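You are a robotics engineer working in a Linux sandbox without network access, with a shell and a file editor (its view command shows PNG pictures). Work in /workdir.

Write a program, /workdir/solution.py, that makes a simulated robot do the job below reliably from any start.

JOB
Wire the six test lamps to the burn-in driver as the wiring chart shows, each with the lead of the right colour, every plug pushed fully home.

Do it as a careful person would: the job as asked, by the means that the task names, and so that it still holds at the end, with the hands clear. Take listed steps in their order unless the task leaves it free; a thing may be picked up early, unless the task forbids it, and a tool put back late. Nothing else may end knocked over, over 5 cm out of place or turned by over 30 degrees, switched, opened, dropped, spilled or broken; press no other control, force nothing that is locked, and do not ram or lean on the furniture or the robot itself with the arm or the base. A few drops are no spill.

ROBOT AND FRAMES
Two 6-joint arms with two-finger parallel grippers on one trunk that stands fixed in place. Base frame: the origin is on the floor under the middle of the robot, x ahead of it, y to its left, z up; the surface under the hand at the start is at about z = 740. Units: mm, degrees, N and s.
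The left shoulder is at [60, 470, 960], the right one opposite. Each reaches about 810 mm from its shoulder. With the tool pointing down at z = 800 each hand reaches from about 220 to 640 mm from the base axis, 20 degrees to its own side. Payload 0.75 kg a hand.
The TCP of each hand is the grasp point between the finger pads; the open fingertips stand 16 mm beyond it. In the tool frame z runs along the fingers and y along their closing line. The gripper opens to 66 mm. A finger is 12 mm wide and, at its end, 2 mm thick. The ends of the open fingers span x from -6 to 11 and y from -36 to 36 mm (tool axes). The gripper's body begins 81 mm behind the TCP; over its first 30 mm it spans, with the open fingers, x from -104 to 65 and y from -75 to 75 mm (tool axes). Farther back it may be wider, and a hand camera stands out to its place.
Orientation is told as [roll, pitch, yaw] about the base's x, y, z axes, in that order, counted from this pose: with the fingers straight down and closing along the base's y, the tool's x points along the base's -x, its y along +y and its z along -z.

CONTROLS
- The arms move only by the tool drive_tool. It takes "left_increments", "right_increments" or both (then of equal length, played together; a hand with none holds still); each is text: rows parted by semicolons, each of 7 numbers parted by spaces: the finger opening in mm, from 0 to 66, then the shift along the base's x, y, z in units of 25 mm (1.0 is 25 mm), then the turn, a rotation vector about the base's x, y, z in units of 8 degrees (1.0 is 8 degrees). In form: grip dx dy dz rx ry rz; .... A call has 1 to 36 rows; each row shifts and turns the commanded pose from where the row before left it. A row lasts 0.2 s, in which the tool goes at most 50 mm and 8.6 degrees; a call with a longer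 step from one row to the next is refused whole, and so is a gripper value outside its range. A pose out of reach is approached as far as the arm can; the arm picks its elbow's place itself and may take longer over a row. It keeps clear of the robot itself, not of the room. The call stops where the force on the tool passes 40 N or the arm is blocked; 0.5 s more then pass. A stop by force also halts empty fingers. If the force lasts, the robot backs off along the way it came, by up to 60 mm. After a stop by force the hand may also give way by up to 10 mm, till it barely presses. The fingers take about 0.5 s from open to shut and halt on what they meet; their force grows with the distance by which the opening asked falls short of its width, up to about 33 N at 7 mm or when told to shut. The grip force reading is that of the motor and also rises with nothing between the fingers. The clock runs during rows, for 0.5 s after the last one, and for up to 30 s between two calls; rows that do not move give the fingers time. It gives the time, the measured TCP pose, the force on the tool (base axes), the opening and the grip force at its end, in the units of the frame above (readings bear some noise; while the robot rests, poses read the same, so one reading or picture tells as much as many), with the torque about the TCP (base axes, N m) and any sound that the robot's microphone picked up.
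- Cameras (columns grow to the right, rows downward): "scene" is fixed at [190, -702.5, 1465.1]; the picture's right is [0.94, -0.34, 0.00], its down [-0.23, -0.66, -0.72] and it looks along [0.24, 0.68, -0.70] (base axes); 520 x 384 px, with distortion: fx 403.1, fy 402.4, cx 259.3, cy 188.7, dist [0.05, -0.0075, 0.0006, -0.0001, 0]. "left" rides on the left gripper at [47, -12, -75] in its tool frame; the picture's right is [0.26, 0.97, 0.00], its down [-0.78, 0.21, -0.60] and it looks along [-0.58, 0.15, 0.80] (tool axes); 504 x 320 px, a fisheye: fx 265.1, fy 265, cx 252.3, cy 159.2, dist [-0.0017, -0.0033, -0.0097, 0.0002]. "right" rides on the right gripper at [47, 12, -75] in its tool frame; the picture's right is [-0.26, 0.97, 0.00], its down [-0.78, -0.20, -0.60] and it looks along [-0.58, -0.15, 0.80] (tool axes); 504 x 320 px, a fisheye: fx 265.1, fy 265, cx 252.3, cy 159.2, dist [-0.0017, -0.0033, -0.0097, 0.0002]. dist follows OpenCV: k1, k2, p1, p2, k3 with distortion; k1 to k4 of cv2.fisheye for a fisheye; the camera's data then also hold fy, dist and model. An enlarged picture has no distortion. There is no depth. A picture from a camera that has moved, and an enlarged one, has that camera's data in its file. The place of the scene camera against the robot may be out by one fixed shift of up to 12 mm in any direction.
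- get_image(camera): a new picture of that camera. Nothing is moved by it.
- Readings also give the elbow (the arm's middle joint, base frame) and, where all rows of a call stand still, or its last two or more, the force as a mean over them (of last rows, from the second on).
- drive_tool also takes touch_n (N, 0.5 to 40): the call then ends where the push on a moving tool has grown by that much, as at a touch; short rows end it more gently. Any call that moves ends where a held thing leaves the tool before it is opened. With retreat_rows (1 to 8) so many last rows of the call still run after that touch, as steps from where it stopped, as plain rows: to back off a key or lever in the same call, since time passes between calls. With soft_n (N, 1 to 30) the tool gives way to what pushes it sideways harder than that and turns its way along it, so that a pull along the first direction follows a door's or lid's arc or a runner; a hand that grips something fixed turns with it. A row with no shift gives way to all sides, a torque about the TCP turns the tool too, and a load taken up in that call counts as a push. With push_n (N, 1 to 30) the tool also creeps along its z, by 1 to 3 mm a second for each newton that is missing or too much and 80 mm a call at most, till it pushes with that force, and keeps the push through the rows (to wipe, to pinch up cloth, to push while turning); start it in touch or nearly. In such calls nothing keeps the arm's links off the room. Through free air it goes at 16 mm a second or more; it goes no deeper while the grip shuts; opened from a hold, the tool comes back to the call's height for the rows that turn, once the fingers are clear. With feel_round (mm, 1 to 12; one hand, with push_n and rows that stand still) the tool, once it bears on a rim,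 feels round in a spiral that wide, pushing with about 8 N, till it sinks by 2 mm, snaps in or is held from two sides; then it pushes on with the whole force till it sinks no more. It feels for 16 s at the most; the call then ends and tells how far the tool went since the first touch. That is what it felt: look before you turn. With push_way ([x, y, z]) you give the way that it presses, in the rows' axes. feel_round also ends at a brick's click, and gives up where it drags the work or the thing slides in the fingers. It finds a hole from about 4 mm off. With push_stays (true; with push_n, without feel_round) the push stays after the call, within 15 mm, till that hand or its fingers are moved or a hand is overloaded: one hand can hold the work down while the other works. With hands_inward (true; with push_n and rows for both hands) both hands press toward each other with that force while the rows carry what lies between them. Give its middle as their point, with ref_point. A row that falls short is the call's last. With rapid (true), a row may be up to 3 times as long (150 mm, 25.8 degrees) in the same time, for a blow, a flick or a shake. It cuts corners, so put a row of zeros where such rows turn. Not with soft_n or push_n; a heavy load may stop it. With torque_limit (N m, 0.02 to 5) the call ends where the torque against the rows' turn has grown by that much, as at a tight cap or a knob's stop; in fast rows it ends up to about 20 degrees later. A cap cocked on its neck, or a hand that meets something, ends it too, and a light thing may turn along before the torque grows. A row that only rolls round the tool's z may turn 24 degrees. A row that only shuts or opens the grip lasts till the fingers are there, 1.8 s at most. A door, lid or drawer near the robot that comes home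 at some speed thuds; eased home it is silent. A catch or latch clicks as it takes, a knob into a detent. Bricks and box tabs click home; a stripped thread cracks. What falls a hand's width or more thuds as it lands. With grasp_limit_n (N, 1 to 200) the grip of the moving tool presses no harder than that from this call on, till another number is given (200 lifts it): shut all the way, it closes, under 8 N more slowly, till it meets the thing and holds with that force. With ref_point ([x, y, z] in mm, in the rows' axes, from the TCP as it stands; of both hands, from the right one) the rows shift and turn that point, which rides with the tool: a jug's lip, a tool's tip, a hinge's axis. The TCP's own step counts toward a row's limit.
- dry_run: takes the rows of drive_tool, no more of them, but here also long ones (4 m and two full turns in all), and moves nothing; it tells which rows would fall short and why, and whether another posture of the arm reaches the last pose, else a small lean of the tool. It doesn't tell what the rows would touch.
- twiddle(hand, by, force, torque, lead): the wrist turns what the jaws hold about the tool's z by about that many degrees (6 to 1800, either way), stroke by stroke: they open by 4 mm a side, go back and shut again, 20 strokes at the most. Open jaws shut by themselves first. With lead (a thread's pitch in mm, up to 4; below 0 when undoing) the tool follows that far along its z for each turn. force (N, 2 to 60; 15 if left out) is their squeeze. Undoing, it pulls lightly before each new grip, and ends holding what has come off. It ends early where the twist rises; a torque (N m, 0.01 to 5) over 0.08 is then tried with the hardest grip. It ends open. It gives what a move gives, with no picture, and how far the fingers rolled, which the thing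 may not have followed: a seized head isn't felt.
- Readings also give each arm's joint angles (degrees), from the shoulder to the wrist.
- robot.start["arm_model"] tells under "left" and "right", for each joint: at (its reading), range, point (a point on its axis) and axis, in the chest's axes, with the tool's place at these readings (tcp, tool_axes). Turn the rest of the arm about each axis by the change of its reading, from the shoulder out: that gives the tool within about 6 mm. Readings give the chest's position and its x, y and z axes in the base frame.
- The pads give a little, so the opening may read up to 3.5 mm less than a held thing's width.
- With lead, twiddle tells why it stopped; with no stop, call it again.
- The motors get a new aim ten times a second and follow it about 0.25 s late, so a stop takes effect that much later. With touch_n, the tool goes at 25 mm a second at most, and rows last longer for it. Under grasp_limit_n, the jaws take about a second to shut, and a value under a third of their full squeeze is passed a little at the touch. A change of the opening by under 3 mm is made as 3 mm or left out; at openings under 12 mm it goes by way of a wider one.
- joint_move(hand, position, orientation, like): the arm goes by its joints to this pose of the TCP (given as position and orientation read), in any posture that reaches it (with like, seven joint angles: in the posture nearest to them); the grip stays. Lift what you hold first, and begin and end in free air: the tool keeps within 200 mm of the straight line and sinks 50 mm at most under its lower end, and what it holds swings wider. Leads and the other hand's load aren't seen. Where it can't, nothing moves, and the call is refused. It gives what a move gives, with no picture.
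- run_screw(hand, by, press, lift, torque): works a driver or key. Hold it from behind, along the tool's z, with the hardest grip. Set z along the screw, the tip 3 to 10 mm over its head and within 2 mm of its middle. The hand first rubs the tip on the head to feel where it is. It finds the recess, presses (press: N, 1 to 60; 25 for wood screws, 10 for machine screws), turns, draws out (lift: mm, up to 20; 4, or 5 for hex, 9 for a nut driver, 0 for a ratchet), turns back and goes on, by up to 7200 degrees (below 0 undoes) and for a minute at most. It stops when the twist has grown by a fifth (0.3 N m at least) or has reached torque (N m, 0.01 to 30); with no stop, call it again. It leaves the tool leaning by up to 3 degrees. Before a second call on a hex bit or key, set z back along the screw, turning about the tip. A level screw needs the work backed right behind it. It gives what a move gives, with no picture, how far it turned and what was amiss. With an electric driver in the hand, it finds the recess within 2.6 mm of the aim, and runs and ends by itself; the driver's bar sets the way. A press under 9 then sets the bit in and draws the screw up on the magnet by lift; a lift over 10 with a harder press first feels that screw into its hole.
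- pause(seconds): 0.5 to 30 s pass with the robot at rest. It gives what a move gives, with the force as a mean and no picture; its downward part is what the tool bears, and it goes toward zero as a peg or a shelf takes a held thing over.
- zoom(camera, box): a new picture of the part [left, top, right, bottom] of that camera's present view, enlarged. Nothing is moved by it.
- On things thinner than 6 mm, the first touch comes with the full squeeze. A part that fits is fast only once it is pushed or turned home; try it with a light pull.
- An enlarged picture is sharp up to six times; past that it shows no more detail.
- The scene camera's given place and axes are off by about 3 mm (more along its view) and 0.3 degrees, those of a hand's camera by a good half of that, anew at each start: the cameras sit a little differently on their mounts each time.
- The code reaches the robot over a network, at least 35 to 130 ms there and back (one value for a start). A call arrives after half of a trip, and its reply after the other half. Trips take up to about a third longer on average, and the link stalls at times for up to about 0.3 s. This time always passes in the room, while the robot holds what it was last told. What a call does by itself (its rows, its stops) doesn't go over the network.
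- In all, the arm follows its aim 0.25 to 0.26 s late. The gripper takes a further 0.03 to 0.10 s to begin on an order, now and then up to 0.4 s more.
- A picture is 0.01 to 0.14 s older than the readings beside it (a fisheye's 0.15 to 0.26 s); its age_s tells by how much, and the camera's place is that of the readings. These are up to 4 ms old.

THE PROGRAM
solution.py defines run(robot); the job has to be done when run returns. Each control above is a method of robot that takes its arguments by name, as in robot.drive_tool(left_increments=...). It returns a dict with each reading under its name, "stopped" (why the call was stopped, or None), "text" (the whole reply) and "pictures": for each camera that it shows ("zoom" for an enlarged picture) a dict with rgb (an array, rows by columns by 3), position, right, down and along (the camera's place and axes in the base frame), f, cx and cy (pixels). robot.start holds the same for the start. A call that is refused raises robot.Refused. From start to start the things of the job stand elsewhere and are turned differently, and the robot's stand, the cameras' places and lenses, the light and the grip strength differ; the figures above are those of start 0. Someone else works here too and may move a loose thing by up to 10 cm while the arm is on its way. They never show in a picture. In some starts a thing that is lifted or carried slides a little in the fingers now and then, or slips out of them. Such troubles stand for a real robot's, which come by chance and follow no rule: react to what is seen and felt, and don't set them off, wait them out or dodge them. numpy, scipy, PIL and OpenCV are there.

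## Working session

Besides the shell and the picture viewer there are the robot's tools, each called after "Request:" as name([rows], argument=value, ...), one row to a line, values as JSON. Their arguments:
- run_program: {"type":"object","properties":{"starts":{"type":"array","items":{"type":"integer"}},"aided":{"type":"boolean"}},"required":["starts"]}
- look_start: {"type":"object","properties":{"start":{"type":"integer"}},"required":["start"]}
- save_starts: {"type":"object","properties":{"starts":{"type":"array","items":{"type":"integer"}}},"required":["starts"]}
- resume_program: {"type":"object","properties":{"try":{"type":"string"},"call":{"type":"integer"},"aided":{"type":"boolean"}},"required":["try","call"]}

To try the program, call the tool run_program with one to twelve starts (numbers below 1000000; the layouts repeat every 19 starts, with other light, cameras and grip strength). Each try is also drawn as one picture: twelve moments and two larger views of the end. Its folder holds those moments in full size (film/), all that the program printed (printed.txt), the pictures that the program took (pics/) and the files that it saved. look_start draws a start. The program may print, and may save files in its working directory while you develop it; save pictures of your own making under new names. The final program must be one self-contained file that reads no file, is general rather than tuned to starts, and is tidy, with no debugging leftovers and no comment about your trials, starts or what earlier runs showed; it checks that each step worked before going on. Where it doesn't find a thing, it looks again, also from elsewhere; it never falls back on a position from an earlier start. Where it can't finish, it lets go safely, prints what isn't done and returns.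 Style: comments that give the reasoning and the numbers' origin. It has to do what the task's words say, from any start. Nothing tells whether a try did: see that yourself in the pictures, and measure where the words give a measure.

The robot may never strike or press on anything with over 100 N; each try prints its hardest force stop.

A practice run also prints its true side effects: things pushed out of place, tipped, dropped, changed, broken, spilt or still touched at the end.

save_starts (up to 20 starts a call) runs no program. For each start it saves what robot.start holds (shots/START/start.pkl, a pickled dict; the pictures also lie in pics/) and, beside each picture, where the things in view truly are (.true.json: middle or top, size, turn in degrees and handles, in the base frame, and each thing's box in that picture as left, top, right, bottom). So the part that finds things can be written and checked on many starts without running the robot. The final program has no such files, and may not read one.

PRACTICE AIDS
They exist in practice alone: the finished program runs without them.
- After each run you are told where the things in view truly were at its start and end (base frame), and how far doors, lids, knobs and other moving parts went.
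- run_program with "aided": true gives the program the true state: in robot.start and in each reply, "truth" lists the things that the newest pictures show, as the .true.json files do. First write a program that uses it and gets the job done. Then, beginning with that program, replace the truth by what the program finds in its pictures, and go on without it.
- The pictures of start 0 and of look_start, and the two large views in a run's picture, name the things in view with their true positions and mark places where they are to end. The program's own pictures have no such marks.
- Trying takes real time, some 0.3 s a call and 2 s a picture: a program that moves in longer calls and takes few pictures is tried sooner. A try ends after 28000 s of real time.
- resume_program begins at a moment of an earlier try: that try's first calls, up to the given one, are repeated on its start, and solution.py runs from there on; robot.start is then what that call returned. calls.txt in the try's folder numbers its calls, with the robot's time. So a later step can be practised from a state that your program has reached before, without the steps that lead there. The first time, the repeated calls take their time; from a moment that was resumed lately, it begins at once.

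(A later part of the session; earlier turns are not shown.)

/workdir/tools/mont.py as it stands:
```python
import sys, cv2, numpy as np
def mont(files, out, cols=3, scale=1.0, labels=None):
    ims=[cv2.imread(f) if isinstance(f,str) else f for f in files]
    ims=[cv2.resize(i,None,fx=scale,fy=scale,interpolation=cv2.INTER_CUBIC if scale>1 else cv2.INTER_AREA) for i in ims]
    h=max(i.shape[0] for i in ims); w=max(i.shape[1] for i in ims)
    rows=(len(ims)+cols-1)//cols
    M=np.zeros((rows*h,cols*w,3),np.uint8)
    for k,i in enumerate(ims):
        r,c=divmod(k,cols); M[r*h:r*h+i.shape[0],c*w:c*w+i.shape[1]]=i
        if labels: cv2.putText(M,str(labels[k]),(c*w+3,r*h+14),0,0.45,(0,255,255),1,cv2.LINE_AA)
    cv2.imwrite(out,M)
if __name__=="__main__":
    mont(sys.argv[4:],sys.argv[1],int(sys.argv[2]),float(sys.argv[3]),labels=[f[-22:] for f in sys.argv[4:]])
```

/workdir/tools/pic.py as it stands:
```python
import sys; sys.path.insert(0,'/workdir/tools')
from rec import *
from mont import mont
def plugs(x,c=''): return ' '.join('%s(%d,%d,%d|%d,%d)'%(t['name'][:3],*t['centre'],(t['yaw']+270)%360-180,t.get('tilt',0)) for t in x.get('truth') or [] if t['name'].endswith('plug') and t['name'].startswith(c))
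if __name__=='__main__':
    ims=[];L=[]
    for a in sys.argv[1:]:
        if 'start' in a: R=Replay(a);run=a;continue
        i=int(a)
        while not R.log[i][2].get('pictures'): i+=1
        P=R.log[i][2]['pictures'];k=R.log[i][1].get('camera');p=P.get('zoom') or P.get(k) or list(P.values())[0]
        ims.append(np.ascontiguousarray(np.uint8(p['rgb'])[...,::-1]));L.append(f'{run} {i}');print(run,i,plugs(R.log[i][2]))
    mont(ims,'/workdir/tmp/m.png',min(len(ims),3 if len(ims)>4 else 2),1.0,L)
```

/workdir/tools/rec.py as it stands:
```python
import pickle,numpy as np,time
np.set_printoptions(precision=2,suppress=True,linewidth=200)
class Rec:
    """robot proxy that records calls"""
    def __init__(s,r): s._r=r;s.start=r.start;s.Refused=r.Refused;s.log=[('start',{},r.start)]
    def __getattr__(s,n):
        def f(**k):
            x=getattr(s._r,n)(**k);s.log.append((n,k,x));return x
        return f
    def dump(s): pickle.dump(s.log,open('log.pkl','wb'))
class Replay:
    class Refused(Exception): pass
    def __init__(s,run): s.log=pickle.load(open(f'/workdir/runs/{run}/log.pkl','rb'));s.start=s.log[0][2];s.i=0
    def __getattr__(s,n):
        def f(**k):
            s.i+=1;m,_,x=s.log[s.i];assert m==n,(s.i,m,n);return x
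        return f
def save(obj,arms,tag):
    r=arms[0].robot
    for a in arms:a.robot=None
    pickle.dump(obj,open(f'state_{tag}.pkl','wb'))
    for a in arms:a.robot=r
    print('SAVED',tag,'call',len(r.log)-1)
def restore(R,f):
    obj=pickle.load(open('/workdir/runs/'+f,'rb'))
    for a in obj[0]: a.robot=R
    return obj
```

Request:
run_program(starts=[0,1,2,3,4,5], aided=true)

```text
start 0: the program ran to its end; ended at 748 s after 543 calls; force stops 0; side effects: none; picture: runs/024_start0/film.png
truly, at the start (base frame, mm): red lead middle [332.0, 166.0, 745.0]; red plug middle [446.0, 146.0, 747.0], turned -117.0 degrees; red plug middle [445.0, 91.0, 747.0], turned -116.0 degrees; yellow lead middle [291.0, 231.0, 744.0]; yellow plug middle [430.0, 257.0, 747.0], turned -90.0 degrees; yellow plug middle [395.0, 195.0, 747.0], turned -84.0 degrees; blue lead middle [348.0, 21.0, 743.0]; blue plug middle [473.0, 45.0, 747.0], turned -93.0 degrees; blue plug middle [470.0, -15.0, 747.0], turned -93.0 degrees; white lead middle [271.0, -367.0, 743.0]; white plug middle [387.0, -314.0, 747.0], turned -79.0 degrees; white plug middle [398.0, -373.0, 747.0], turned -79.0 degrees; green lead middle [358.0, -130.0, 743.0]; green plug middle [483.0, -102.0, 747.0], turned -91.0 degrees; green plug middle [480.0, -163.0, 747.0], turned -92.0 degrees; black lead middle [276.0, -220.0, 760.0]
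truly, at the end (base frame, mm): red lead middle [404.0, 130.0, 756.0]; red plug middle [517.0, 220.0, 785.0], turned -90.0 degrees; red plug middle [517.0, 50.0, 785.0], turned -92.0 degrees; yellow lead middle [418.0, 63.0, 760.0]; yellow plug middle [516.0, 140.0, 784.0], turned -89.0 degrees; yellow plug middle [516.0, 10.0, 784.0], turned -91.0 degrees; blue lead middle [432.0, 138.0, 766.0]; blue plug middle [516.0, 299.0, 784.0], turned -89.0 degrees; white lead middle [401.0, -220.0, 756.0]; white plug middle [489.0, -69.0, 747.0], turned -41.0 degrees; white plug middle [517.0, -320.0, 785.0], turned -90.0 degrees; green lead middle [464.0, -234.0, 793.0]; green plug middle [517.0, -400.0, 785.0], turned -91.0 degrees; black lead middle [406.0, -184.0, 762.0]; black plug middle [517.0, -240.0, 785.0], turned 90.0 degrees; red filter middle [410.0, 661.0, 746.0], turned -90.0 degrees
#357 the fingers do not get down beside the yellow plug
#367 the fingers do not get down beside the yellow plug
#452 the plug did not go home in socket 4
#455 the fingers closed to 0.0 mm, which is no plug
#472 the white plug is no longer where it was seen
#476 the white plug is no longer where it was seen
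#480 the white plug is no longer where it was seen
#484 the white plug is no longer where it was seen
#488 the white plug is no longer where it was seen
#495 the white plug is no longer where it was seen
#499 the white plug is no longer where it was seen
#503 the white plug is no longer where it was seen
#544 Not done: no plug is home in 4.
#544 t 747.9 real 1104 heard [] snaps 11

start 1: the program ran to its end; ended at 634 s after 475 calls; force stops 0; side effects: none; picture: runs/024_start1/film.png
truly, at the start (base frame, mm): red lead middle [294.0, 73.0, 743.0]; red plug middle [402.0, 140.0, 747.0], turned -72.0 degrees; red plug middle [421.0, 84.0, 747.0], turned -72.0 degrees; yellow lead middle [302.0, 297.0, 743.0]; yellow plug middle [420.0, 249.0, 747.0], turned -126.0 degrees; yellow plug middle [385.0, 200.0, 747.0], turned -126.0 degrees; blue lead middle [368.0, 59.0, 747.0]; blue plug middle [493.0, 43.0, 747.0], turned -112.0 degrees; blue plug middle [471.0, -13.0, 747.0], turned -112.0 degrees; white lead middle [362.0, -363.0, 743.0]; white plug middle [480.0, -318.0, 747.0], turned -83.0 degrees; white plug middle [488.0, -378.0, 747.0], turned -83.0 degrees; green lead middle [332.0, -132.0, 743.0]; green plug middle [456.0, -103.0, 747.0], turned -90.0 degrees; green plug middle [455.0, -163.0, 747.0], turned -90.0 degrees; black lead middle [327.0, -273.0, 743.0]
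truly, at the end (base frame, mm): red lead middle [401.0, 129.0, 762.0]; red plug middle [517.0, 220.0, 785.0], turned -91.0 degrees; red plug middle [517.0, 50.0, 785.0], turned -90.0 degrees; yellow lead middle [397.0, 77.0, 766.0]; yellow plug middle [517.0, 140.0, 785.0], turned -90.0 degrees; yellow plug middle [517.0, 10.0, 785.0], turned -91.0 degrees; blue lead middle [451.0, 123.0, 782.0]; blue plug middle [516.0, 301.0, 785.0], turned -93.0 degrees; blue plug middle [517.0, -30.0, 785.0], turned -89.0 degrees; white lead middle [411.0, -195.0, 766.0]; white plug middle [517.0, -70.0, 785.0], turned -88.0 degrees; white plug middle [517.0, -320.0, 785.0], turned -90.0 degrees; green lead middle [420.0, -254.0, 766.0]; green plug middle [517.0, -110.0, 785.0], turned -89.0 degrees; green plug middle [517.0, -400.0, 785.0], turned -90.0 degrees; black lead middle [397.0, -185.0, 762.0]
#332 the fingers do not get down beside the red plug
#476 All twelve plugs are home.
#476 t 633.9 real 981 heard [] snaps 12

start 2: the program ran to its end; ended at 814 s after 571 calls; force stops 7, the hardest at 41 N; side effects: none; picture: runs/024_start2/film.png
truly, at the start (base frame, mm): red lead middle [345.0, 186.0, 743.0]; red plug middle [469.0, 157.0, 747.0], turned -117.0 degrees; red plug middle [442.0, 104.0, 747.0], turned -117.0 degrees; yellow lead middle [356.0, 289.0, 743.0]; yellow plug middle [480.0, 318.0, 747.0], turned -90.0 degrees; yellow plug middle [479.0, 258.0, 747.0], turned -90.0 degrees; blue lead middle [315.0, 59.0, 743.0]; blue plug middle [442.0, 48.0, 747.0], turned -109.0 degrees; blue plug middle [423.0, -9.0, 747.0], turned -109.0 degrees; white lead middle [313.0, -301.0, 743.0]; white plug middle [440.0, -308.0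, 747.0], turned -107.0 degrees; white plug middle [423.0, -365.0, 747.0], turned -107.0 degrees; green lead middle [279.0, -95.0, 743.0]; green plug middle [404.0, -71.0, 747.0], turned -93.0 degrees; green plug middle [401.0, -131.0, 747.0], turned -93.0 degrees; black lead middle [277.0, -217.0, 743.0]
truly, at the end (base frame, mm): red lead middle [424.0, 167.0, 759.0]; red plug middle [516.0, 219.0, 784.0], turned -90.0 degrees; red plug middle [516.0, 51.0, 785.0], turned -92.0 degrees; yellow lead middle [409.0, 195.0, 753.0]; yellow plug middle [517.0, 140.0, 785.0], turned -91.0 degrees; yellow plug middle [510.0, 258.0, 747.0], turned -51.0 degrees; blue lead middle [432.0, 136.0, 766.0]; blue plug middle [517.0, 300.0, 785.0], turned -90.0 degrees; blue plug middle [517.0, -30.0, 785.0], turned -90.0 degrees; white lead middle [414.0, -205.0, 765.0]; white plug middle [516.0, -320.0, 784.0], turned -90.0 degrees; green lead middle [421.0, -245.0, 766.0]; green plug middle [517.0, -110.0, 784.0], turned -88.0 degrees; green plug middle [517.0, -400.0, 785.0], turned -91.0 degrees; black lead middle [396.0, -188.0, 760.0]; black plug middle [517.0, -240.0, 785.0], turned -90.0 degrees
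#206 the black plug is no longer where it was seen
#334 the left arm stopped: stopped in row 13 (left hand): the force on the tool passed its limit at 40 N (the readi
#341 the fingers closed to 0.0 mm, which is no plug
#380 the left arm stopped: stopped in row 4 (left hand): the force on the tool passed its limit at 40 N (the readin
#390 the left arm stopped: stopped in row 4 (left hand): the force on the tool passed its limit at 40 N (the readin
#400 the left arm stopped: stopped in row 3 (left hand): the force on the tool passed its limit at 40 N (the readin
#410 the left arm stopped: stopped in row 3 (left hand): the force on the tool passed its limit at 41 N (the readin
#478 the left arm stopped: stopped in row 4 (left hand): the force on the tool passed its limit at 40 N (the readin
#488 the fingers do not get down beside the yellow plug
#498 the fingers do not get down beside the yellow plug
#508 the fingers do not get down beside the yellow plug
#518 the fingers do not get down beside the yellow plug
#528 the left arm stopped: stopped in row 4 (left hand): the force on the tool passed its limit at 40 N (the readin
#572 Not done: no plug is home in 2.
#572 t 813.9 real 1133 heard [] snaps 11

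start 3: the program ran to its end; ended at 631 s after 462 calls; force stops 0; side effects: none; picture: runs/024_start3/film.png
truly, at the start (base frame, mm): red lead middle [359.0, 145.0, 743.0]; red plug middle [482.0, 176.0, 747.0], turned -89.0 degrees; red plug middle [483.0, 116.0, 747.0], turned -90.0 degrees; yellow lead middle [284.0, 314.0, 743.0]; yellow plug middle [409.0, 296.0, 747.0], turned -111.0 degrees; yellow plug middle [387.0, 240.0, 747.0], turned -112.0 degrees; blue lead middle [324.0, 29.0, 744.0]; blue plug middle [451.0, 48.0, 747.0], turned -96.0 degrees; blue plug middle [443.0, -12.0, 747.0], turned -97.0 degrees; white lead middle [338.0, -368.0, 743.0]; white plug middle [457.0, -348.0, 747.0], turned -94.0 degrees; white plug middle [465.0, -409.0, 747.0], turned -101.0 degrees; green lead middle [302.0, -39.0, 744.0]; green plug middle [423.0, -50.0, 747.0], turned -109.0 degrees; green plug middle [413.0, -110.0, 747.0], turned -111.0 degrees; black lead middle [328.0, -228.0, 745.0]
truly, at the end (base frame, mm): red lead middle [400.0, 133.0, 761.0]; red plug middle [515.0, 220.0, 785.0], turned -90.0 degrees; red plug middle [517.0, 50.0, 785.0], turned -91.0 degrees; yellow lead middle [397.0, 74.0, 770.0]; yellow plug middle [517.0, 140.0, 785.0], turned -90.0 degrees; yellow plug middle [517.0, 10.0, 785.0], turned -90.0 degrees; blue lead middle [463.0, 103.0, 781.0]; blue plug middle [516.0, 299.0, 785.0], turned -87.0 degrees; blue plug middle [517.0, -31.0, 785.0], turned -87.0 degrees; white lead middle [441.0, -194.0, 773.0]; white plug middle [517.0, -70.0, 785.0], turned -90.0 degrees; white plug middle [516.0, -319.0, 785.0], turned -92.0 degrees; green lead middle [469.0, -208.0, 774.0]; green plug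 middle [515.0, -109.0, 785.0], turned -94.0 degrees; green plug middle [516.0, -399.0, 785.0], turned -94.0 degrees; black lead middle [408.0, -185.0, 764.0]
#463 All twelve plugs are home.
#463 t 630.5 real 941 heard [] snaps 12

start 4: the program ran to its end; ended at 648 s after 475 calls; force stops 0; side effects: none; picture: runs/024_start4/film.png
truly, at the start (base frame, mm): red lead middle [318.0, 196.0, 745.0]; red plug middle [434.0, 167.0, 747.0], turned -125.0 degrees; red plug middle [418.0, 107.0, 747.0], turned -124.0 degrees; yellow lead middle [324.0, 213.0, 744.0]; yellow plug middle [434.0, 279.0, 747.0], turned -75.0 degrees; yellow plug middle [444.0, 232.0, 747.0], turned -62.0 degrees; blue lead middle [274.0, -38.0, 743.0]; blue plug middle [390.0, 20.0, 747.0], turned -73.0 degrees; blue plug middle [395.0, -24.0, 747.0], turned -70.0 degrees; white lead middle [331.0, -401.0, 745.0]; white plug middle [433.0, -325.0, 747.0], turned 134.0 degrees; white plug middle [438.0, -373.0, 748.0], turned 89.0 degrees; green lead middle [349.0, -112.0, 743.0]; green plug middle [470.0, -76.0, 747.0], turned -82.0 degrees; green plug middle [474.0, -135.0, 747.0], turned -90.0 degrees; black lead middle [297.0, -259.0, 743.0]
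truly, at the end (base frame, mm): red lead middle [413.0, 105.0, 763.0]; red plug middle [516.0, 50.0, 784.0], turned -93.0 degrees; yellow lead middle [428.0, 107.0, 766.0]; yellow plug middle [517.0, 140.0, 785.0], turned -90.0 degrees; blue lead middle [434.0, 133.0, 764.0]; blue plug middle [517.0, 300.0, 785.0], turned -89.0 degrees; blue plug middle [517.0, -30.0, 785.0], turned -90.0 degrees; white lead middle [432.0, -197.0, 773.0]; white plug middle [517.0, -320.0, 785.0], turned 90.0 degrees; green lead middle [439.0, -227.0, 784.0]; green plug middle [516.0, -110.0, 784.0], turned -88.0 degrees; green plug middle [516.0, -399.0, 785.0], turned -93.0 degrees; black lead middle [396.0, -190.0, 762.0]; black plug middle [517.0, -150.0, 785.0], turned -90.0 degrees; black plug middle [517.0, -240.0, 785.0], turned -90.0 degrees; red filter middle [410.0, 661.0, 746.0], turned -90.0 degrees
#476 All twelve plugs are home.
#476 t 648.1 real 947 heard [] snaps 12

start 5: the program ran to its end; ended at 801 s after 590 calls; force stops 4, the hardest at 41 N; side effects: none; picture: runs/024_start5/film.png
truly, at the start (base frame, mm): red lead middle [279.0, 146.0, 744.0]; red plug middle [401.0, 121.0, 747.0], turned -113.0 degrees; red plug middle [384.0, 75.0, 747.0], turned -112.0 degrees; yellow lead middle [324.0, 199.0, 744.0]; yellow plug middle [442.0, 247.0, 747.0], turned -81.0 degrees; yellow plug middle [449.0, 189.0, 747.0], turned -84.0 degrees; blue lead middle [308.0, -42.0, 744.0]; blue plug middle [421.0, 16.0, 747.0], turned -71.0 degrees; blue plug middle [434.0, -36.0, 747.0], turned -77.0 degrees; white lead middle [310.0, -356.0, 743.0]; white plug middle [437.0, -356.0, 747.0], turned -104.0 degrees; white plug middle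 [423.0, -414.0, 747.0], turned -104.0 degrees; green lead middle [293.0, -118.0, 744.0]; green plug middle [415.0, -106.0, 747.0], turned -98.0 degrees; green plug middle [416.0, -162.0, 747.0], turned -101.0 degrees; black lead middle [323.0, -250.0, 743.0]
truly, at the end (base frame, mm): red lead middle [454.0, -16.0, 761.0]; red plug middle [508.0, 105.0, 749.0], turned -19.0 degrees; red plug middle [516.0, 50.0, 784.0], turned -91.0 degrees; yellow lead middle [429.0, 41.0, 757.0]; yellow plug middle [517.0, 140.0, 785.0], turned -90.0 degrees; yellow plug middle [416.0, 76.0, 747.0], turned -52.0 degrees; blue lead middle [466.0, 103.0, 765.0]; blue plug middle [516.0, 299.0, 785.0], turned -87.0 degrees; white lead middle [447.0, -192.0, 772.0]; white plug middle [517.0, -70.0, 785.0], turned -90.0 degrees; white plug middle [517.0, -320.0, 785.0], turned -91.0 degrees; green lead middle [475.0, -207.0, 772.0]; green plug middle [517.0, -110.0, 785.0], turned -91.0 degrees; green plug middle [516.0, -399.0, 785.0], turned -93.0 degrees; black lead middle [396.0, -189.0, 762.0]; black plug middle [517.0, -150.0, 785.0], turned -90.0 degrees
#390 the fingers do not get down beside the yellow plug
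#400 the fingers do not get down beside the yellow plug
#434 the plug did not go home in socket 2
#441 the left arm stopped: stopped in row 5 (left hand): the force on the tool passed its limit at 40 N (the readin
#473 the fingers closed to 8.9 mm, which is no plug
#481 the left arm stopped: stopped in row 9 (left hand): the force on the tool passed its limit at 41 N (the readin
#491 the fingers do not get down beside the red plug
#502 the fingers closed to 8.9 mm, which is no plug
#507 the red plug lies out of reach
#515 the fingers closed to 0.0 mm, which is no plug
#526 the fingers closed to 0.0 mm, which is no plug
#537 the fingers closed to 0.0 mm, which is no plug
#547 the fingers do not get down beside the yellow plug
#552 the red plug lies out of reach
#591 Not done: no plug is home in 2, B.
#591 t 801.4 real 1376 heard [] snaps 10
```

```bash
cd /workdir; for s in 0 2 5; do echo == $s; grep -v '^left\|^right' runs/024_start$s/trace.txt | sed -E 's/<< chart[^>]*>>//; s/<< the ([^>]{0,28})[^>#]*(#[0-9]+)>>/<\1\2>/g' | cut -c1-300 | head -19; done
```

```text
== 0
 right (530.3,0.5,742.2) 3:5.3 6:4.5 2:3.8 5:3.3 4:2.9 F:2.8 E:2.4 D:2.3 1:1.0 t 81.8 
  red (445,152,-28) (444,96,-24) yel (402,200,-110) (425,256,0) blu (471,-9,-2) (473,50,0) gre (485,-97,0) (482,-158,-2) whi (402,-369,12) (390,-311,10) bla (394,-266,-22) (399,-216,-4) 
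#88 t118 green 5 r (484,-98,-2) c0.3 p30 s0 o0.5 d(-0.1,0.8,-0.3) h0.62(0.5,0.6,-0.4)1 b(-0.1,-0.7) F7:5.8 F17:2.0 b(0.7,0.3) F20:-0.9! F0:-0.3 I5:0.55(1.9,0.7) [gre517] 
#120 t164 green F r (482,-158,0) c0.1 p15 s0 o1.2 d(0.1,-0.0,0.4) h0.82(1.4,0.2,-0.1)3 b(-2.0,-0.8) F7:7.2 F17:2.7 b(-0.2,0.7) F20:-1.0! F0:-0.3 IF:0.60(0.3,-0.7) [gre517] 
#147 t198 blue 3 r (470,-8,0) c1.3 p35 s15 o0.5 d(-0.4,-0.7,-0.3) h0.63(2.6,0.3,-0.7)2 b(-0.0,-0.5) F7:5.0 F17:2.1 b(0.5,0.1) F20:2.0 F0:2.1 F26:-0.9! F0:-0.6 I3:0.77(1.7,0.4) [blu517] 
#176 t241 blue A l (468,43,0) c0.7 p25 s-15 o-0.2 d(-0.2,-0.4,0.9) h0.85(1.7,0.8,0.5)1 b(0.7,-1.1) F7:6.8 F17:2.2 b(1.4,1.2) F20:-1.2! F0:-0.4 IA:0.70(-0.2,0.5) [blu517] 
#204 t283 red 1 l (440,90,-24) c0.5 p20 s0 o0.8 d(0.3,0.1,1.7) h0.88(-0.7,0.8,0.5)0 b(0.8,1.3) F7:4.9 F17:-1.1! b(-0.1,-0.5) F20:-0.6 F0:0.6 I1:0.61(-0.1,1.8) [red517] 
#231 t320 red B l (475,144,-24) c0.1 p20 s0 o0.4 d(-0.6,-0.5,0.9) h0.91(-0.4,1.0,-0.3)0 b(-1.0,1.5) F7:5.8 F17:0.5 b(1.6,0.3) F20:-1.1! F0:-0.1 IB:0.75(-0.4,0.8) [red517] 
#258 t358 black 6 r (401,-232,12) c0.4 p15 s0 o-0.4 d(-0.3,-0.1,-0.6) h0.73(1.2,0.7,-0.9)1 b(-0.4,-0.3) F7:5.2 F17:-0.8! b(-1.1,-0.8) F20:-1.1 F0:-0.4 I6:0.61(2.4,-0.7) 
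#290 t400 black D r (401,-281,-84) c0.0 p20 s0 o-0.5 d(0.6,-0.3,-0.0) h0.73(-2.8,0.3,-0.3)2 b(0.1,-0.9) F7:5.5 F17:-1.3! b(-0.5,1.7) F20:-1.3 F0:-0.5 ID:0.62(0.8,-0.3) 
#317 t440 yellow C l (424,256,2) c0.3 p25 s15 o2.2 d(1.3,-0.5,3.3) h0.91(1.3,0.6,1.0)4 b(0.9,-1.0) F7:6.6 F17:3.1 b(-0.8,1.2) F20:-0.6! F0:-0.0 IC:0.70(-0.2,0.6) [yel517] 
#349 t485 yellow 2 l (470,173,42) c0.8 p25 s0 o4.1 d(2.7,-0.7,5.7) <fingers do not get down besi#357> 
#359 t500 yellow 2 l (477,174,42) c1.0 p30 s0 o8.7 d(3.3,-3.1,9.6) <fingers do not get down besi#367> 
#369 t516 yellow 2 l (479,173,42) c1.0 p25 s-15 o5.2 d(0.3,0.4,4.1) h0.85(-0.0,0.7,0.1)0 b(0.5,-0.1) F7:5.6 F17:-0.4! b(0.1,0.9) F20:-0.2 F0:0.7 I2:0.86(-1.0,0.9) [yel516] 
#396 t557 white E r (402,-369,10) c0.6 p10 s0 o1.0 d(1.3,0.5,1.7) h0.87(1.6,0.1,-1.0)6 b(0.6,-0.4) F7:6.8 F17:1.9 b(0.4,0.1) F20:-0.7! F0:-0.1 IE:0.68(-0.4,0.9) [whi517] 
#426 t596 white 4 r (389,-310,8) c1.0 p10 s0 o0.3 d(-0.4,-0.7,0.8) h0.60(7.0,0.1,-4.6)2 b(0.8,0.5) F7:3.4 F17:2.2 b(0.2,2.0) F20:-16.1 F0:-11.3 <plug did not go home in sock#452> 
#451 t630 <fingers closed to 0.0 mm, wh#455> 
#457 t638 white 4 r (514,-311,-4) c0.5 p20 s0 <white plug is no longer wher#472> 
#471 t654 white 4 r (514,-322,-4) c0.6 p15 s0 <white plug is no longer wher#476> 
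== 2
 right (517.9,0.6,737.8) 3:5.1 6:4.4 4:3.7 5:3.7 2:3.6 D:3.1 F:2.6 E:2.5 1:1.5 t 83.4 
  red (428,106,-24) (455,160,-24) yel (465,261,4) (487,319,0) blu (410,-6,-18) (429,50,-18) gre (390,-129,-2) (392,-68,-2) whi (413,-364,-18) (430,-305,-16) bla (387,-256,-6) (393,-197,-8) 
#82 t111 red 1 l (449,104,-26) c0.6 p20 s0 o-0.3 d(0.2,-0.3,0.4) h0.89(0.8,0.4,-1.0)2 b(0.1,0.0) F7:5.6 F17:-0.8! b(-0.6,0.8) F20:-0.4 F0:0.2 I1:0.62(-0.6,1.6) [red517] 
#111 t156 red B l (479,159,-2) c0.0 p20 s0 o0.1 d(0.3,-0.9,1.1) h0.89(0.7,0.7,-0.4)2 b(-0.4,-0.2) F7:5.2 F17:-0.8! b(-1.1,-0.3) F20:-0.9 F0:-0.5 IB:0.78(-0.3,0.3) [red517] 
#138 t194 green 5 r (392,-68,-2) c0.2 p25 s0 o-0.0 d(-0.1,2.5,2.2) h0.66(0.8,-1.4,-0.3)1 b(0.3,0.3) F7:4.6 F17:-1.4! b(-0.1,0.2) F20:-0.8 F0:0.5 I5:0.60(1.5,0.0) [gre517] 
#170 t238 green F r (392,-133,8) c0.1 p15 s0 o0.3 d(0.7,-0.3,1.1) h0.80(1.0,-1.1,0.1)4 b(0.5,0.7) F7:4.9 F17:-0.5! b(0.7,-0.3) F20:0.3 F0:1.1 IF:0.72(-0.0,0.1) [gre517] 
#197 t277 black 6 r (392,-196,-4) c0.1 p25 s0 <black plug is no longer wher#206> 
#205 t287 black 6 r (392,-196,-4) c0.1 p20 s0 o-0.3 d(0.5,1.2,1.3) h0.74(0.5,-1.0,-0.1)2 b(-0.1,0.1) F7:5.3 F17:0.7 b(0.4,0.5) F20:0.3! F0:1.4 I6:0.86(1.1,-0.5) 
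#236 t327 black D r (389,-258,-20) c0.0 p20 s0 o0.8 d(0.3,0.9,1.7) h0.70(-0.3,-1.2,-0.3)1 b(0.5,-0.3) F7:4.1 F17:-2.0! b(0.0,0.2) F20:-0.3 F0:0.9 ID:0.66(-0.1,-0.3) 
#263 t365 yellow C l (487,319,0) c0.4 p15 s0 o-0.5 d(-0.2,-0.1,0.5) h0.90(1.3,0.3,-0.6)3 b(0.6,-0.3) F7:5.7 F17:-0.3! b(0.1,0.0) F20:-0.8 F0:0.0 IC:0.59(-0.2,0.3) [yel517] 
#295 t411 blue 3 r (410,-6,-18) c1.2 p30 s15 o0.5 d(0.5,-0.1,1.1) h0.66(1.0,-1.1,0.4)0 b(0.6,-0.1) F7:5.3 F17:-0.4! b(-0.4,0.3) F20:-1.2 F0:0.2 I3:0.56(0.3,-0.2) [blu517] 
#323 t452 blue A l (450,47,-6) c0.3 p25 s0 o1.6 d(-0.1,-0.5,0.7) <left arm stopped: stopped in#334> 
#337 t484 <fingers closed to 0.0 mm, wh#341> 
#343 t494 blue A l (452,100,30) c0.4 p20 s0 o-0.6 d(1.2,0.6,2.9) h0.83(0.6,0.5,-0.9)3 b(1.0,-1.2) F7:5.4 F17:2.5 b(1.4,-2.0) F20:-1.0! F0:-0.7 IA:0.65(-0.2,0.1) [blu517] 
#372 t536 yellow 2 l (520,250,38) c1.7 p25 s-30 o-1.1 <left arm stopped: stopped in#380> 
#382 t549 yellow 2 l (518,258,40) c1.3 p35 s-15 o-0.4 <left arm stopped: stopped in#390> 
#392 t564 yellow 2 l (518,257,38) c1.1 p30 s-15 o-2.8 <left arm stopped: stopped in#400> 
#402 t579 yellow 2 l (518,258,38) c1.6 p30 s-15 o-1.8 <left arm stopped: stopped in#410> 
#412 t593 white E r (413,-364,-18) c0.4 p10 s0 o-0.2 d(0.5,-0.4,0.2) h0.88(0.5,-0.8,0.1)3 b(0.1,-0.1) F7:5.5 F17:-0.9! b(-0.1,-0.9) F20:0.4 F0:0.9 IE:0.73(0.5,-0.1) [whi517] 
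== 5
 right (522.8,1.0,744.0) 3:5.4 6:4.6 5:3.9 2:3.9 4:3.4 F:2.8 E:2.6 D:2.5 1:1.0 t 80.6 
  red (400,131,-22) yel (438,196,12) (438,259,10) blu (427,-28,18) (413,23,22) gre (412,-154,-10) (409,-98,-6) whi (436,-349,-12) (422,-408,-14) bla (444,-209,2) (446,-269,2) 
#82 t107 blue 3 r (427,-27,16) c0.7 p30 s0 o0.3 d(0.0,-0.7,-0.3) h0.74(1.4,-0.3,-1.3)3 b(-0.6,0.3) F7:5.8 F17:2.2 b(1.7,1.2) F20:-1.5! F0:-0.9 I3:0.73(0.9,0.5) [blu517] 
#110 t149 blue A l (473,51,2) c0.7 p25 s-15 o0.4 d(0.3,0.2,1.6) h0.81(0.1,1.0,-0.6)0 b(-0.3,-0.1) F7:6.0 F17:1.5 b(0.0,1.1) F20:-1.2! F0:-0.8 IA:0.75(1.1,0.5) [blu517] 
#138 t191 green 5 r (432,-36,-80) c4.0 p25 s45 o0.4 d(0.1,-1.2,-1.1) h0.65(6.9,-0.3,-0.5)-3 b(-0.9,-0.1) F7:5.4 F17:1.1 b(0.2,0.3) F20:-1.2! F0:-0.9 I5:0.61(2.1,0.2) [gre517] 
#168 t232 green F r (381,-119,-66) c0.2 p15 s0 o-0.9 d(-0.3,-1.2,-0.3) h0.63(-1.3,0.5,3.2)2 b(0.6,-0.3) F7:10.8 h0.64(0.1,0.0,0.1)0 b(-0.1,-0.6) F7:10.4 h0.66(0.3,-0.3,0.6)3 b(0.2,2.9) F7:8.0 F17:1.3! b(-2.8,2.2) F20:-0.9 F0:-0.2 IF:0.72(0.5,-0.2) [gre517] 
#209 t287 black 6 r (444,-210,0) c0.2 p20 s0 o0.4 d(-0.2,-0.7,0.6) h0.80(1.9,-0.6,-1.8)3 b(-0.2,-0.1) F7:4.8 F17:-0.9! b(0.1,-0.0) F20:-1.6 F0:-0.5 I6:0.85(1.6,-0.1) 
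#240 t326 black D r (447,-270,-14) c0.1 p20 s0 o0.5 d(0.2,-0.0,0.5) h0.71(1.3,-0.4,-1.4)2 b(-0.4,-0.1) F7:5.8 F17:-1.0! b(-0.5,0.3) F20:-1.5 F0:-0.5 ID:0.64(0.6,-0.7) 
#267 t362 white E r (423,-407,-12) c0.4 p10 s0 o0.3 d(-0.6,0.1,0.1) h0.76(-0.4,-0.2,-0.6)0 b(-0.4,0.1) F7:6.0 F17:-0.7! b(-0.1,0.1) F20:-1.1 F0:-0.5 IE:0.69(-0.5,0.4) [whi517] 
#296 t398 white 4 r (466,-353,-50) c0.3 p25 s0 o6.0 d(2.1,-2.0,3.5) h0.76(1.2,-0.2,0.3)0 b(-0.5,0.7) F7:6.3 F17:0.3! b(-0.7,-0.1) F20:-1.8 F0:-1.3 I4:0.79(0.2,-0.0) [whi517] 
#323 t435 red 1 l (384,86,-24) c0.5 p20 s0 o0.4 d(0.3,0.2,0.7) h0.88(-0.1,0.9,-0.3)0 b(1.0,-0.5) F7:4.9 F17:-0.6! b(-0.1,1.9) F20:-1.3 F0:-0.5 I1:0.77(-0.6,0.9) [red517] 
#351 t474 yellow C l (437,259,10) c0.2 p20 s0 o0.0 d(0.6,0.2,1.3) h0.94(0.9,1.3,-0.3)3 b(-0.8,0.3) F7:5.3 F17:-1.4! b(0.4,1.0) F20:-1.6 F0:-0.7 IC:0.88(-0.2,0.4) [yel517] 
#382 t514 yellow 2 l (458,210,48) c0.7 p25 s0 o6.5 d(2.9,-1.7,4.7) <fingers do not get down besi#390> 
#392 t528 yellow 2 l (460,210,48) c0.8 p20 s0 o0.2 d(2.1,-0.6,4.5) <fingers do not get down besi#400> 
#402 t543 yellow 2 l (462,212,50) c0.8 p30 s0 o0.0 d(2.4,-0.8,6.6) h0.59(3.3,0.8,-1.7)-5 b(-1.7,-0.3) F7:4.9 F17:-0.5 b(-0.2,0.3) F20:2.7 F0:4.2 F26:1.9 F0:3.8 F32:2.6S F0:2.6 F38:1.5S F0:1.5 <plug did not go home in sock#434> 
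#436 t592 <left arm stopped: stopped in#441> 
#444 t604 yellow 2 l (471,70,14) c1.1 p25 s-15 o-0.7 d(1.0,-0.7,1.1) <fingers closed to 8.9 mm, wh#473> 
#475 t642 red B l (495,119,88) c3.5 p35 s-45 <left arm stopped: stopped in#481> 
#483 t655 red B l (496,119,88) c4.1 p35 s-45 o-1.4 d(1.1,-3.1,10.9) <fingers do not get down besi#491> 
```

```bash
cd /workdir && python3 tools/pic.py 024_start2 324 344 374 024_start5 383 404 476 | cut -c1-330; python3 - <<'E'
import sys; sys.path.insert(0,'/workdir/tools')
from rec import *
R=Replay('024_start2')
for i in (332,333,334,378,379): x=R.log[i][2];print(i,x['stopped'],x['left_position'],x['left_orientation'],x['left_contact_force'],x['left_gripper_width'])
E
```

```text
024_start2 326 red(517,220,785|0,90) red(517,50,785|0,91) yel(517,140,785|0,90) yel(478,257,747|38,90) blu(444,48,747|0,90) blu(517,-30,785|0,91) whi(440,-308,747|-17,90) whi(423,-365,747|-17,90) gre(517,-110,785|1,91) gre(517,-400,785|0,91)
024_start2 345 red(517,220,785|0,90) red(516,51,785|-2,90) yel(517,140,785|0,90) yel(480,256,747|53,90) blu(444,97,747|30,90) blu(517,-30,785|0,91) whi(440,-308,747|-17,90) whi(423,-365,747|-17,90) gre(517,-110,785|1,91) gre(517,-400,785|0,91)
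024_start2 374 red(517,220,785|0,90) red(516,51,785|-2,90) yel(517,140,785|-1,90) yel(516,250,747|37,90) blu(517,300,785|0,90) blu(517,-30,785|0,91) whi(440,-308,747|-17,90) whi(423,-365,747|-17,90) gre(517,-110,785|1,91) gre(517,-400,785|0,91)
024_start5 384 red(450,170,747|37,89) red(517,50,785|0,91) yel(517,140,785|0,91) yel(464,199,747|45,90) blu(517,299,785|2,90) blu(516,-31,785|4,91) whi(517,-70,785|0,90) whi(517,-320,785|0,90) gre(517,-110,785|-1,90) gre(516,-399,785|-3,91)
024_start5 404 red(454,170,747|36,89) red(517,50,785|0,91) yel(517,140,785|0,91) yel(466,200,747|47,90) blu(516,299,785|4,91) blu(516,-31,785|4,91) whi(517,-70,785|0,90) whi(517,-320,785|0,90) gre(517,-110,785|-1,90) gre(516,-399,785|-3,91)
024_start5 477 red(494,105,749|84,81) red(516,51,784|-4,92) yel(517,140,785|0,90) yel(445,58,764|-6,99) blu(516,299,785|3,91) blu(516,-31,785|4,92) whi(517,-70,785|0,90) whi(517,-320,785|-1,90) gre(517,-110,785|-1,91) gre(516,-399,785|-3,91)
332 None [448.0, 55.7, 759.4] [1.2, -24.4, 1.2] [-8.8, 13.5, 5.6] 12.2
333 stopped in row 13 (left hand): the force on the tool passed its limit at 40 N (the readings are from after the stop); the commanded pose is now the measured one [448.8, 255.5, 834.6] [-1.6, -25.6, -2.1] [-9.0, 4.1, 0.3] 12.2
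334 None [451.5, 61.6, 761.7] [2.3, -23.8, 1.2] [-13.1, 18.9, 10.2] 12.2
378 None [513.6, 263.7, 773.5] [1.7, -23.4, 9.3] [-1.7, 4.4, 2.3] 33.8
379 stopped in row 4 (left hand): the force on the tool passed its limit at 40 N (the readings are from after the stop); the commanded pose is now the measured one [517.5, 266.8, 768.5] [2.9, -24.4, 8.5] [3.3, 0.0, 3.8] 33.8
```

View /workdir/tmp/m.png

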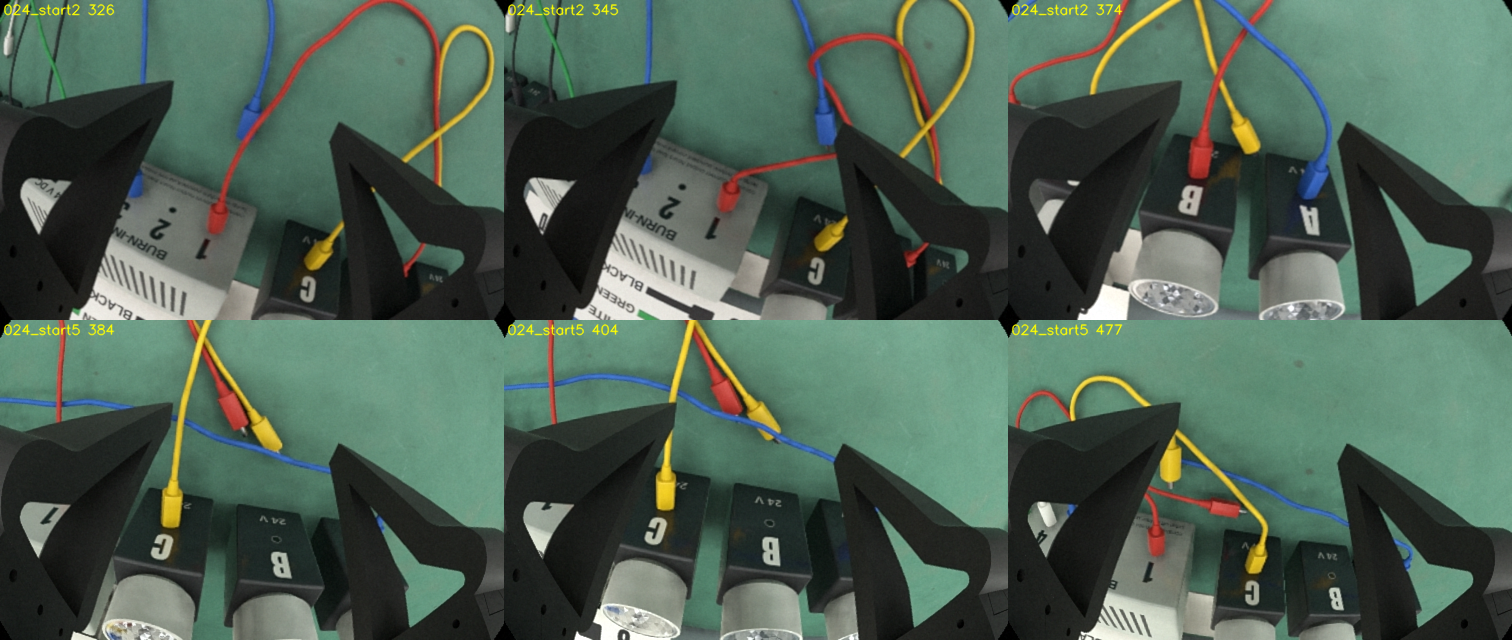

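```bash
cd /workdir && ls shots/3/pics; python3 - <<'E'
import sys; sys.path.insert(0,'/workdir/tools')
from mont import *
mont([f'shots/{s}/pics/000_right.png' for s in (3,4,5,15,17,0)],'tmp/m.png',3,1.25,(3,4,5,15,17,0))
E
```

```text
000_left.json
000_left.png
000_left.true.json
000_right.json
000_right.png
000_right.true.json
000_scene.json
000_scene.png
000_scene.true.json
```

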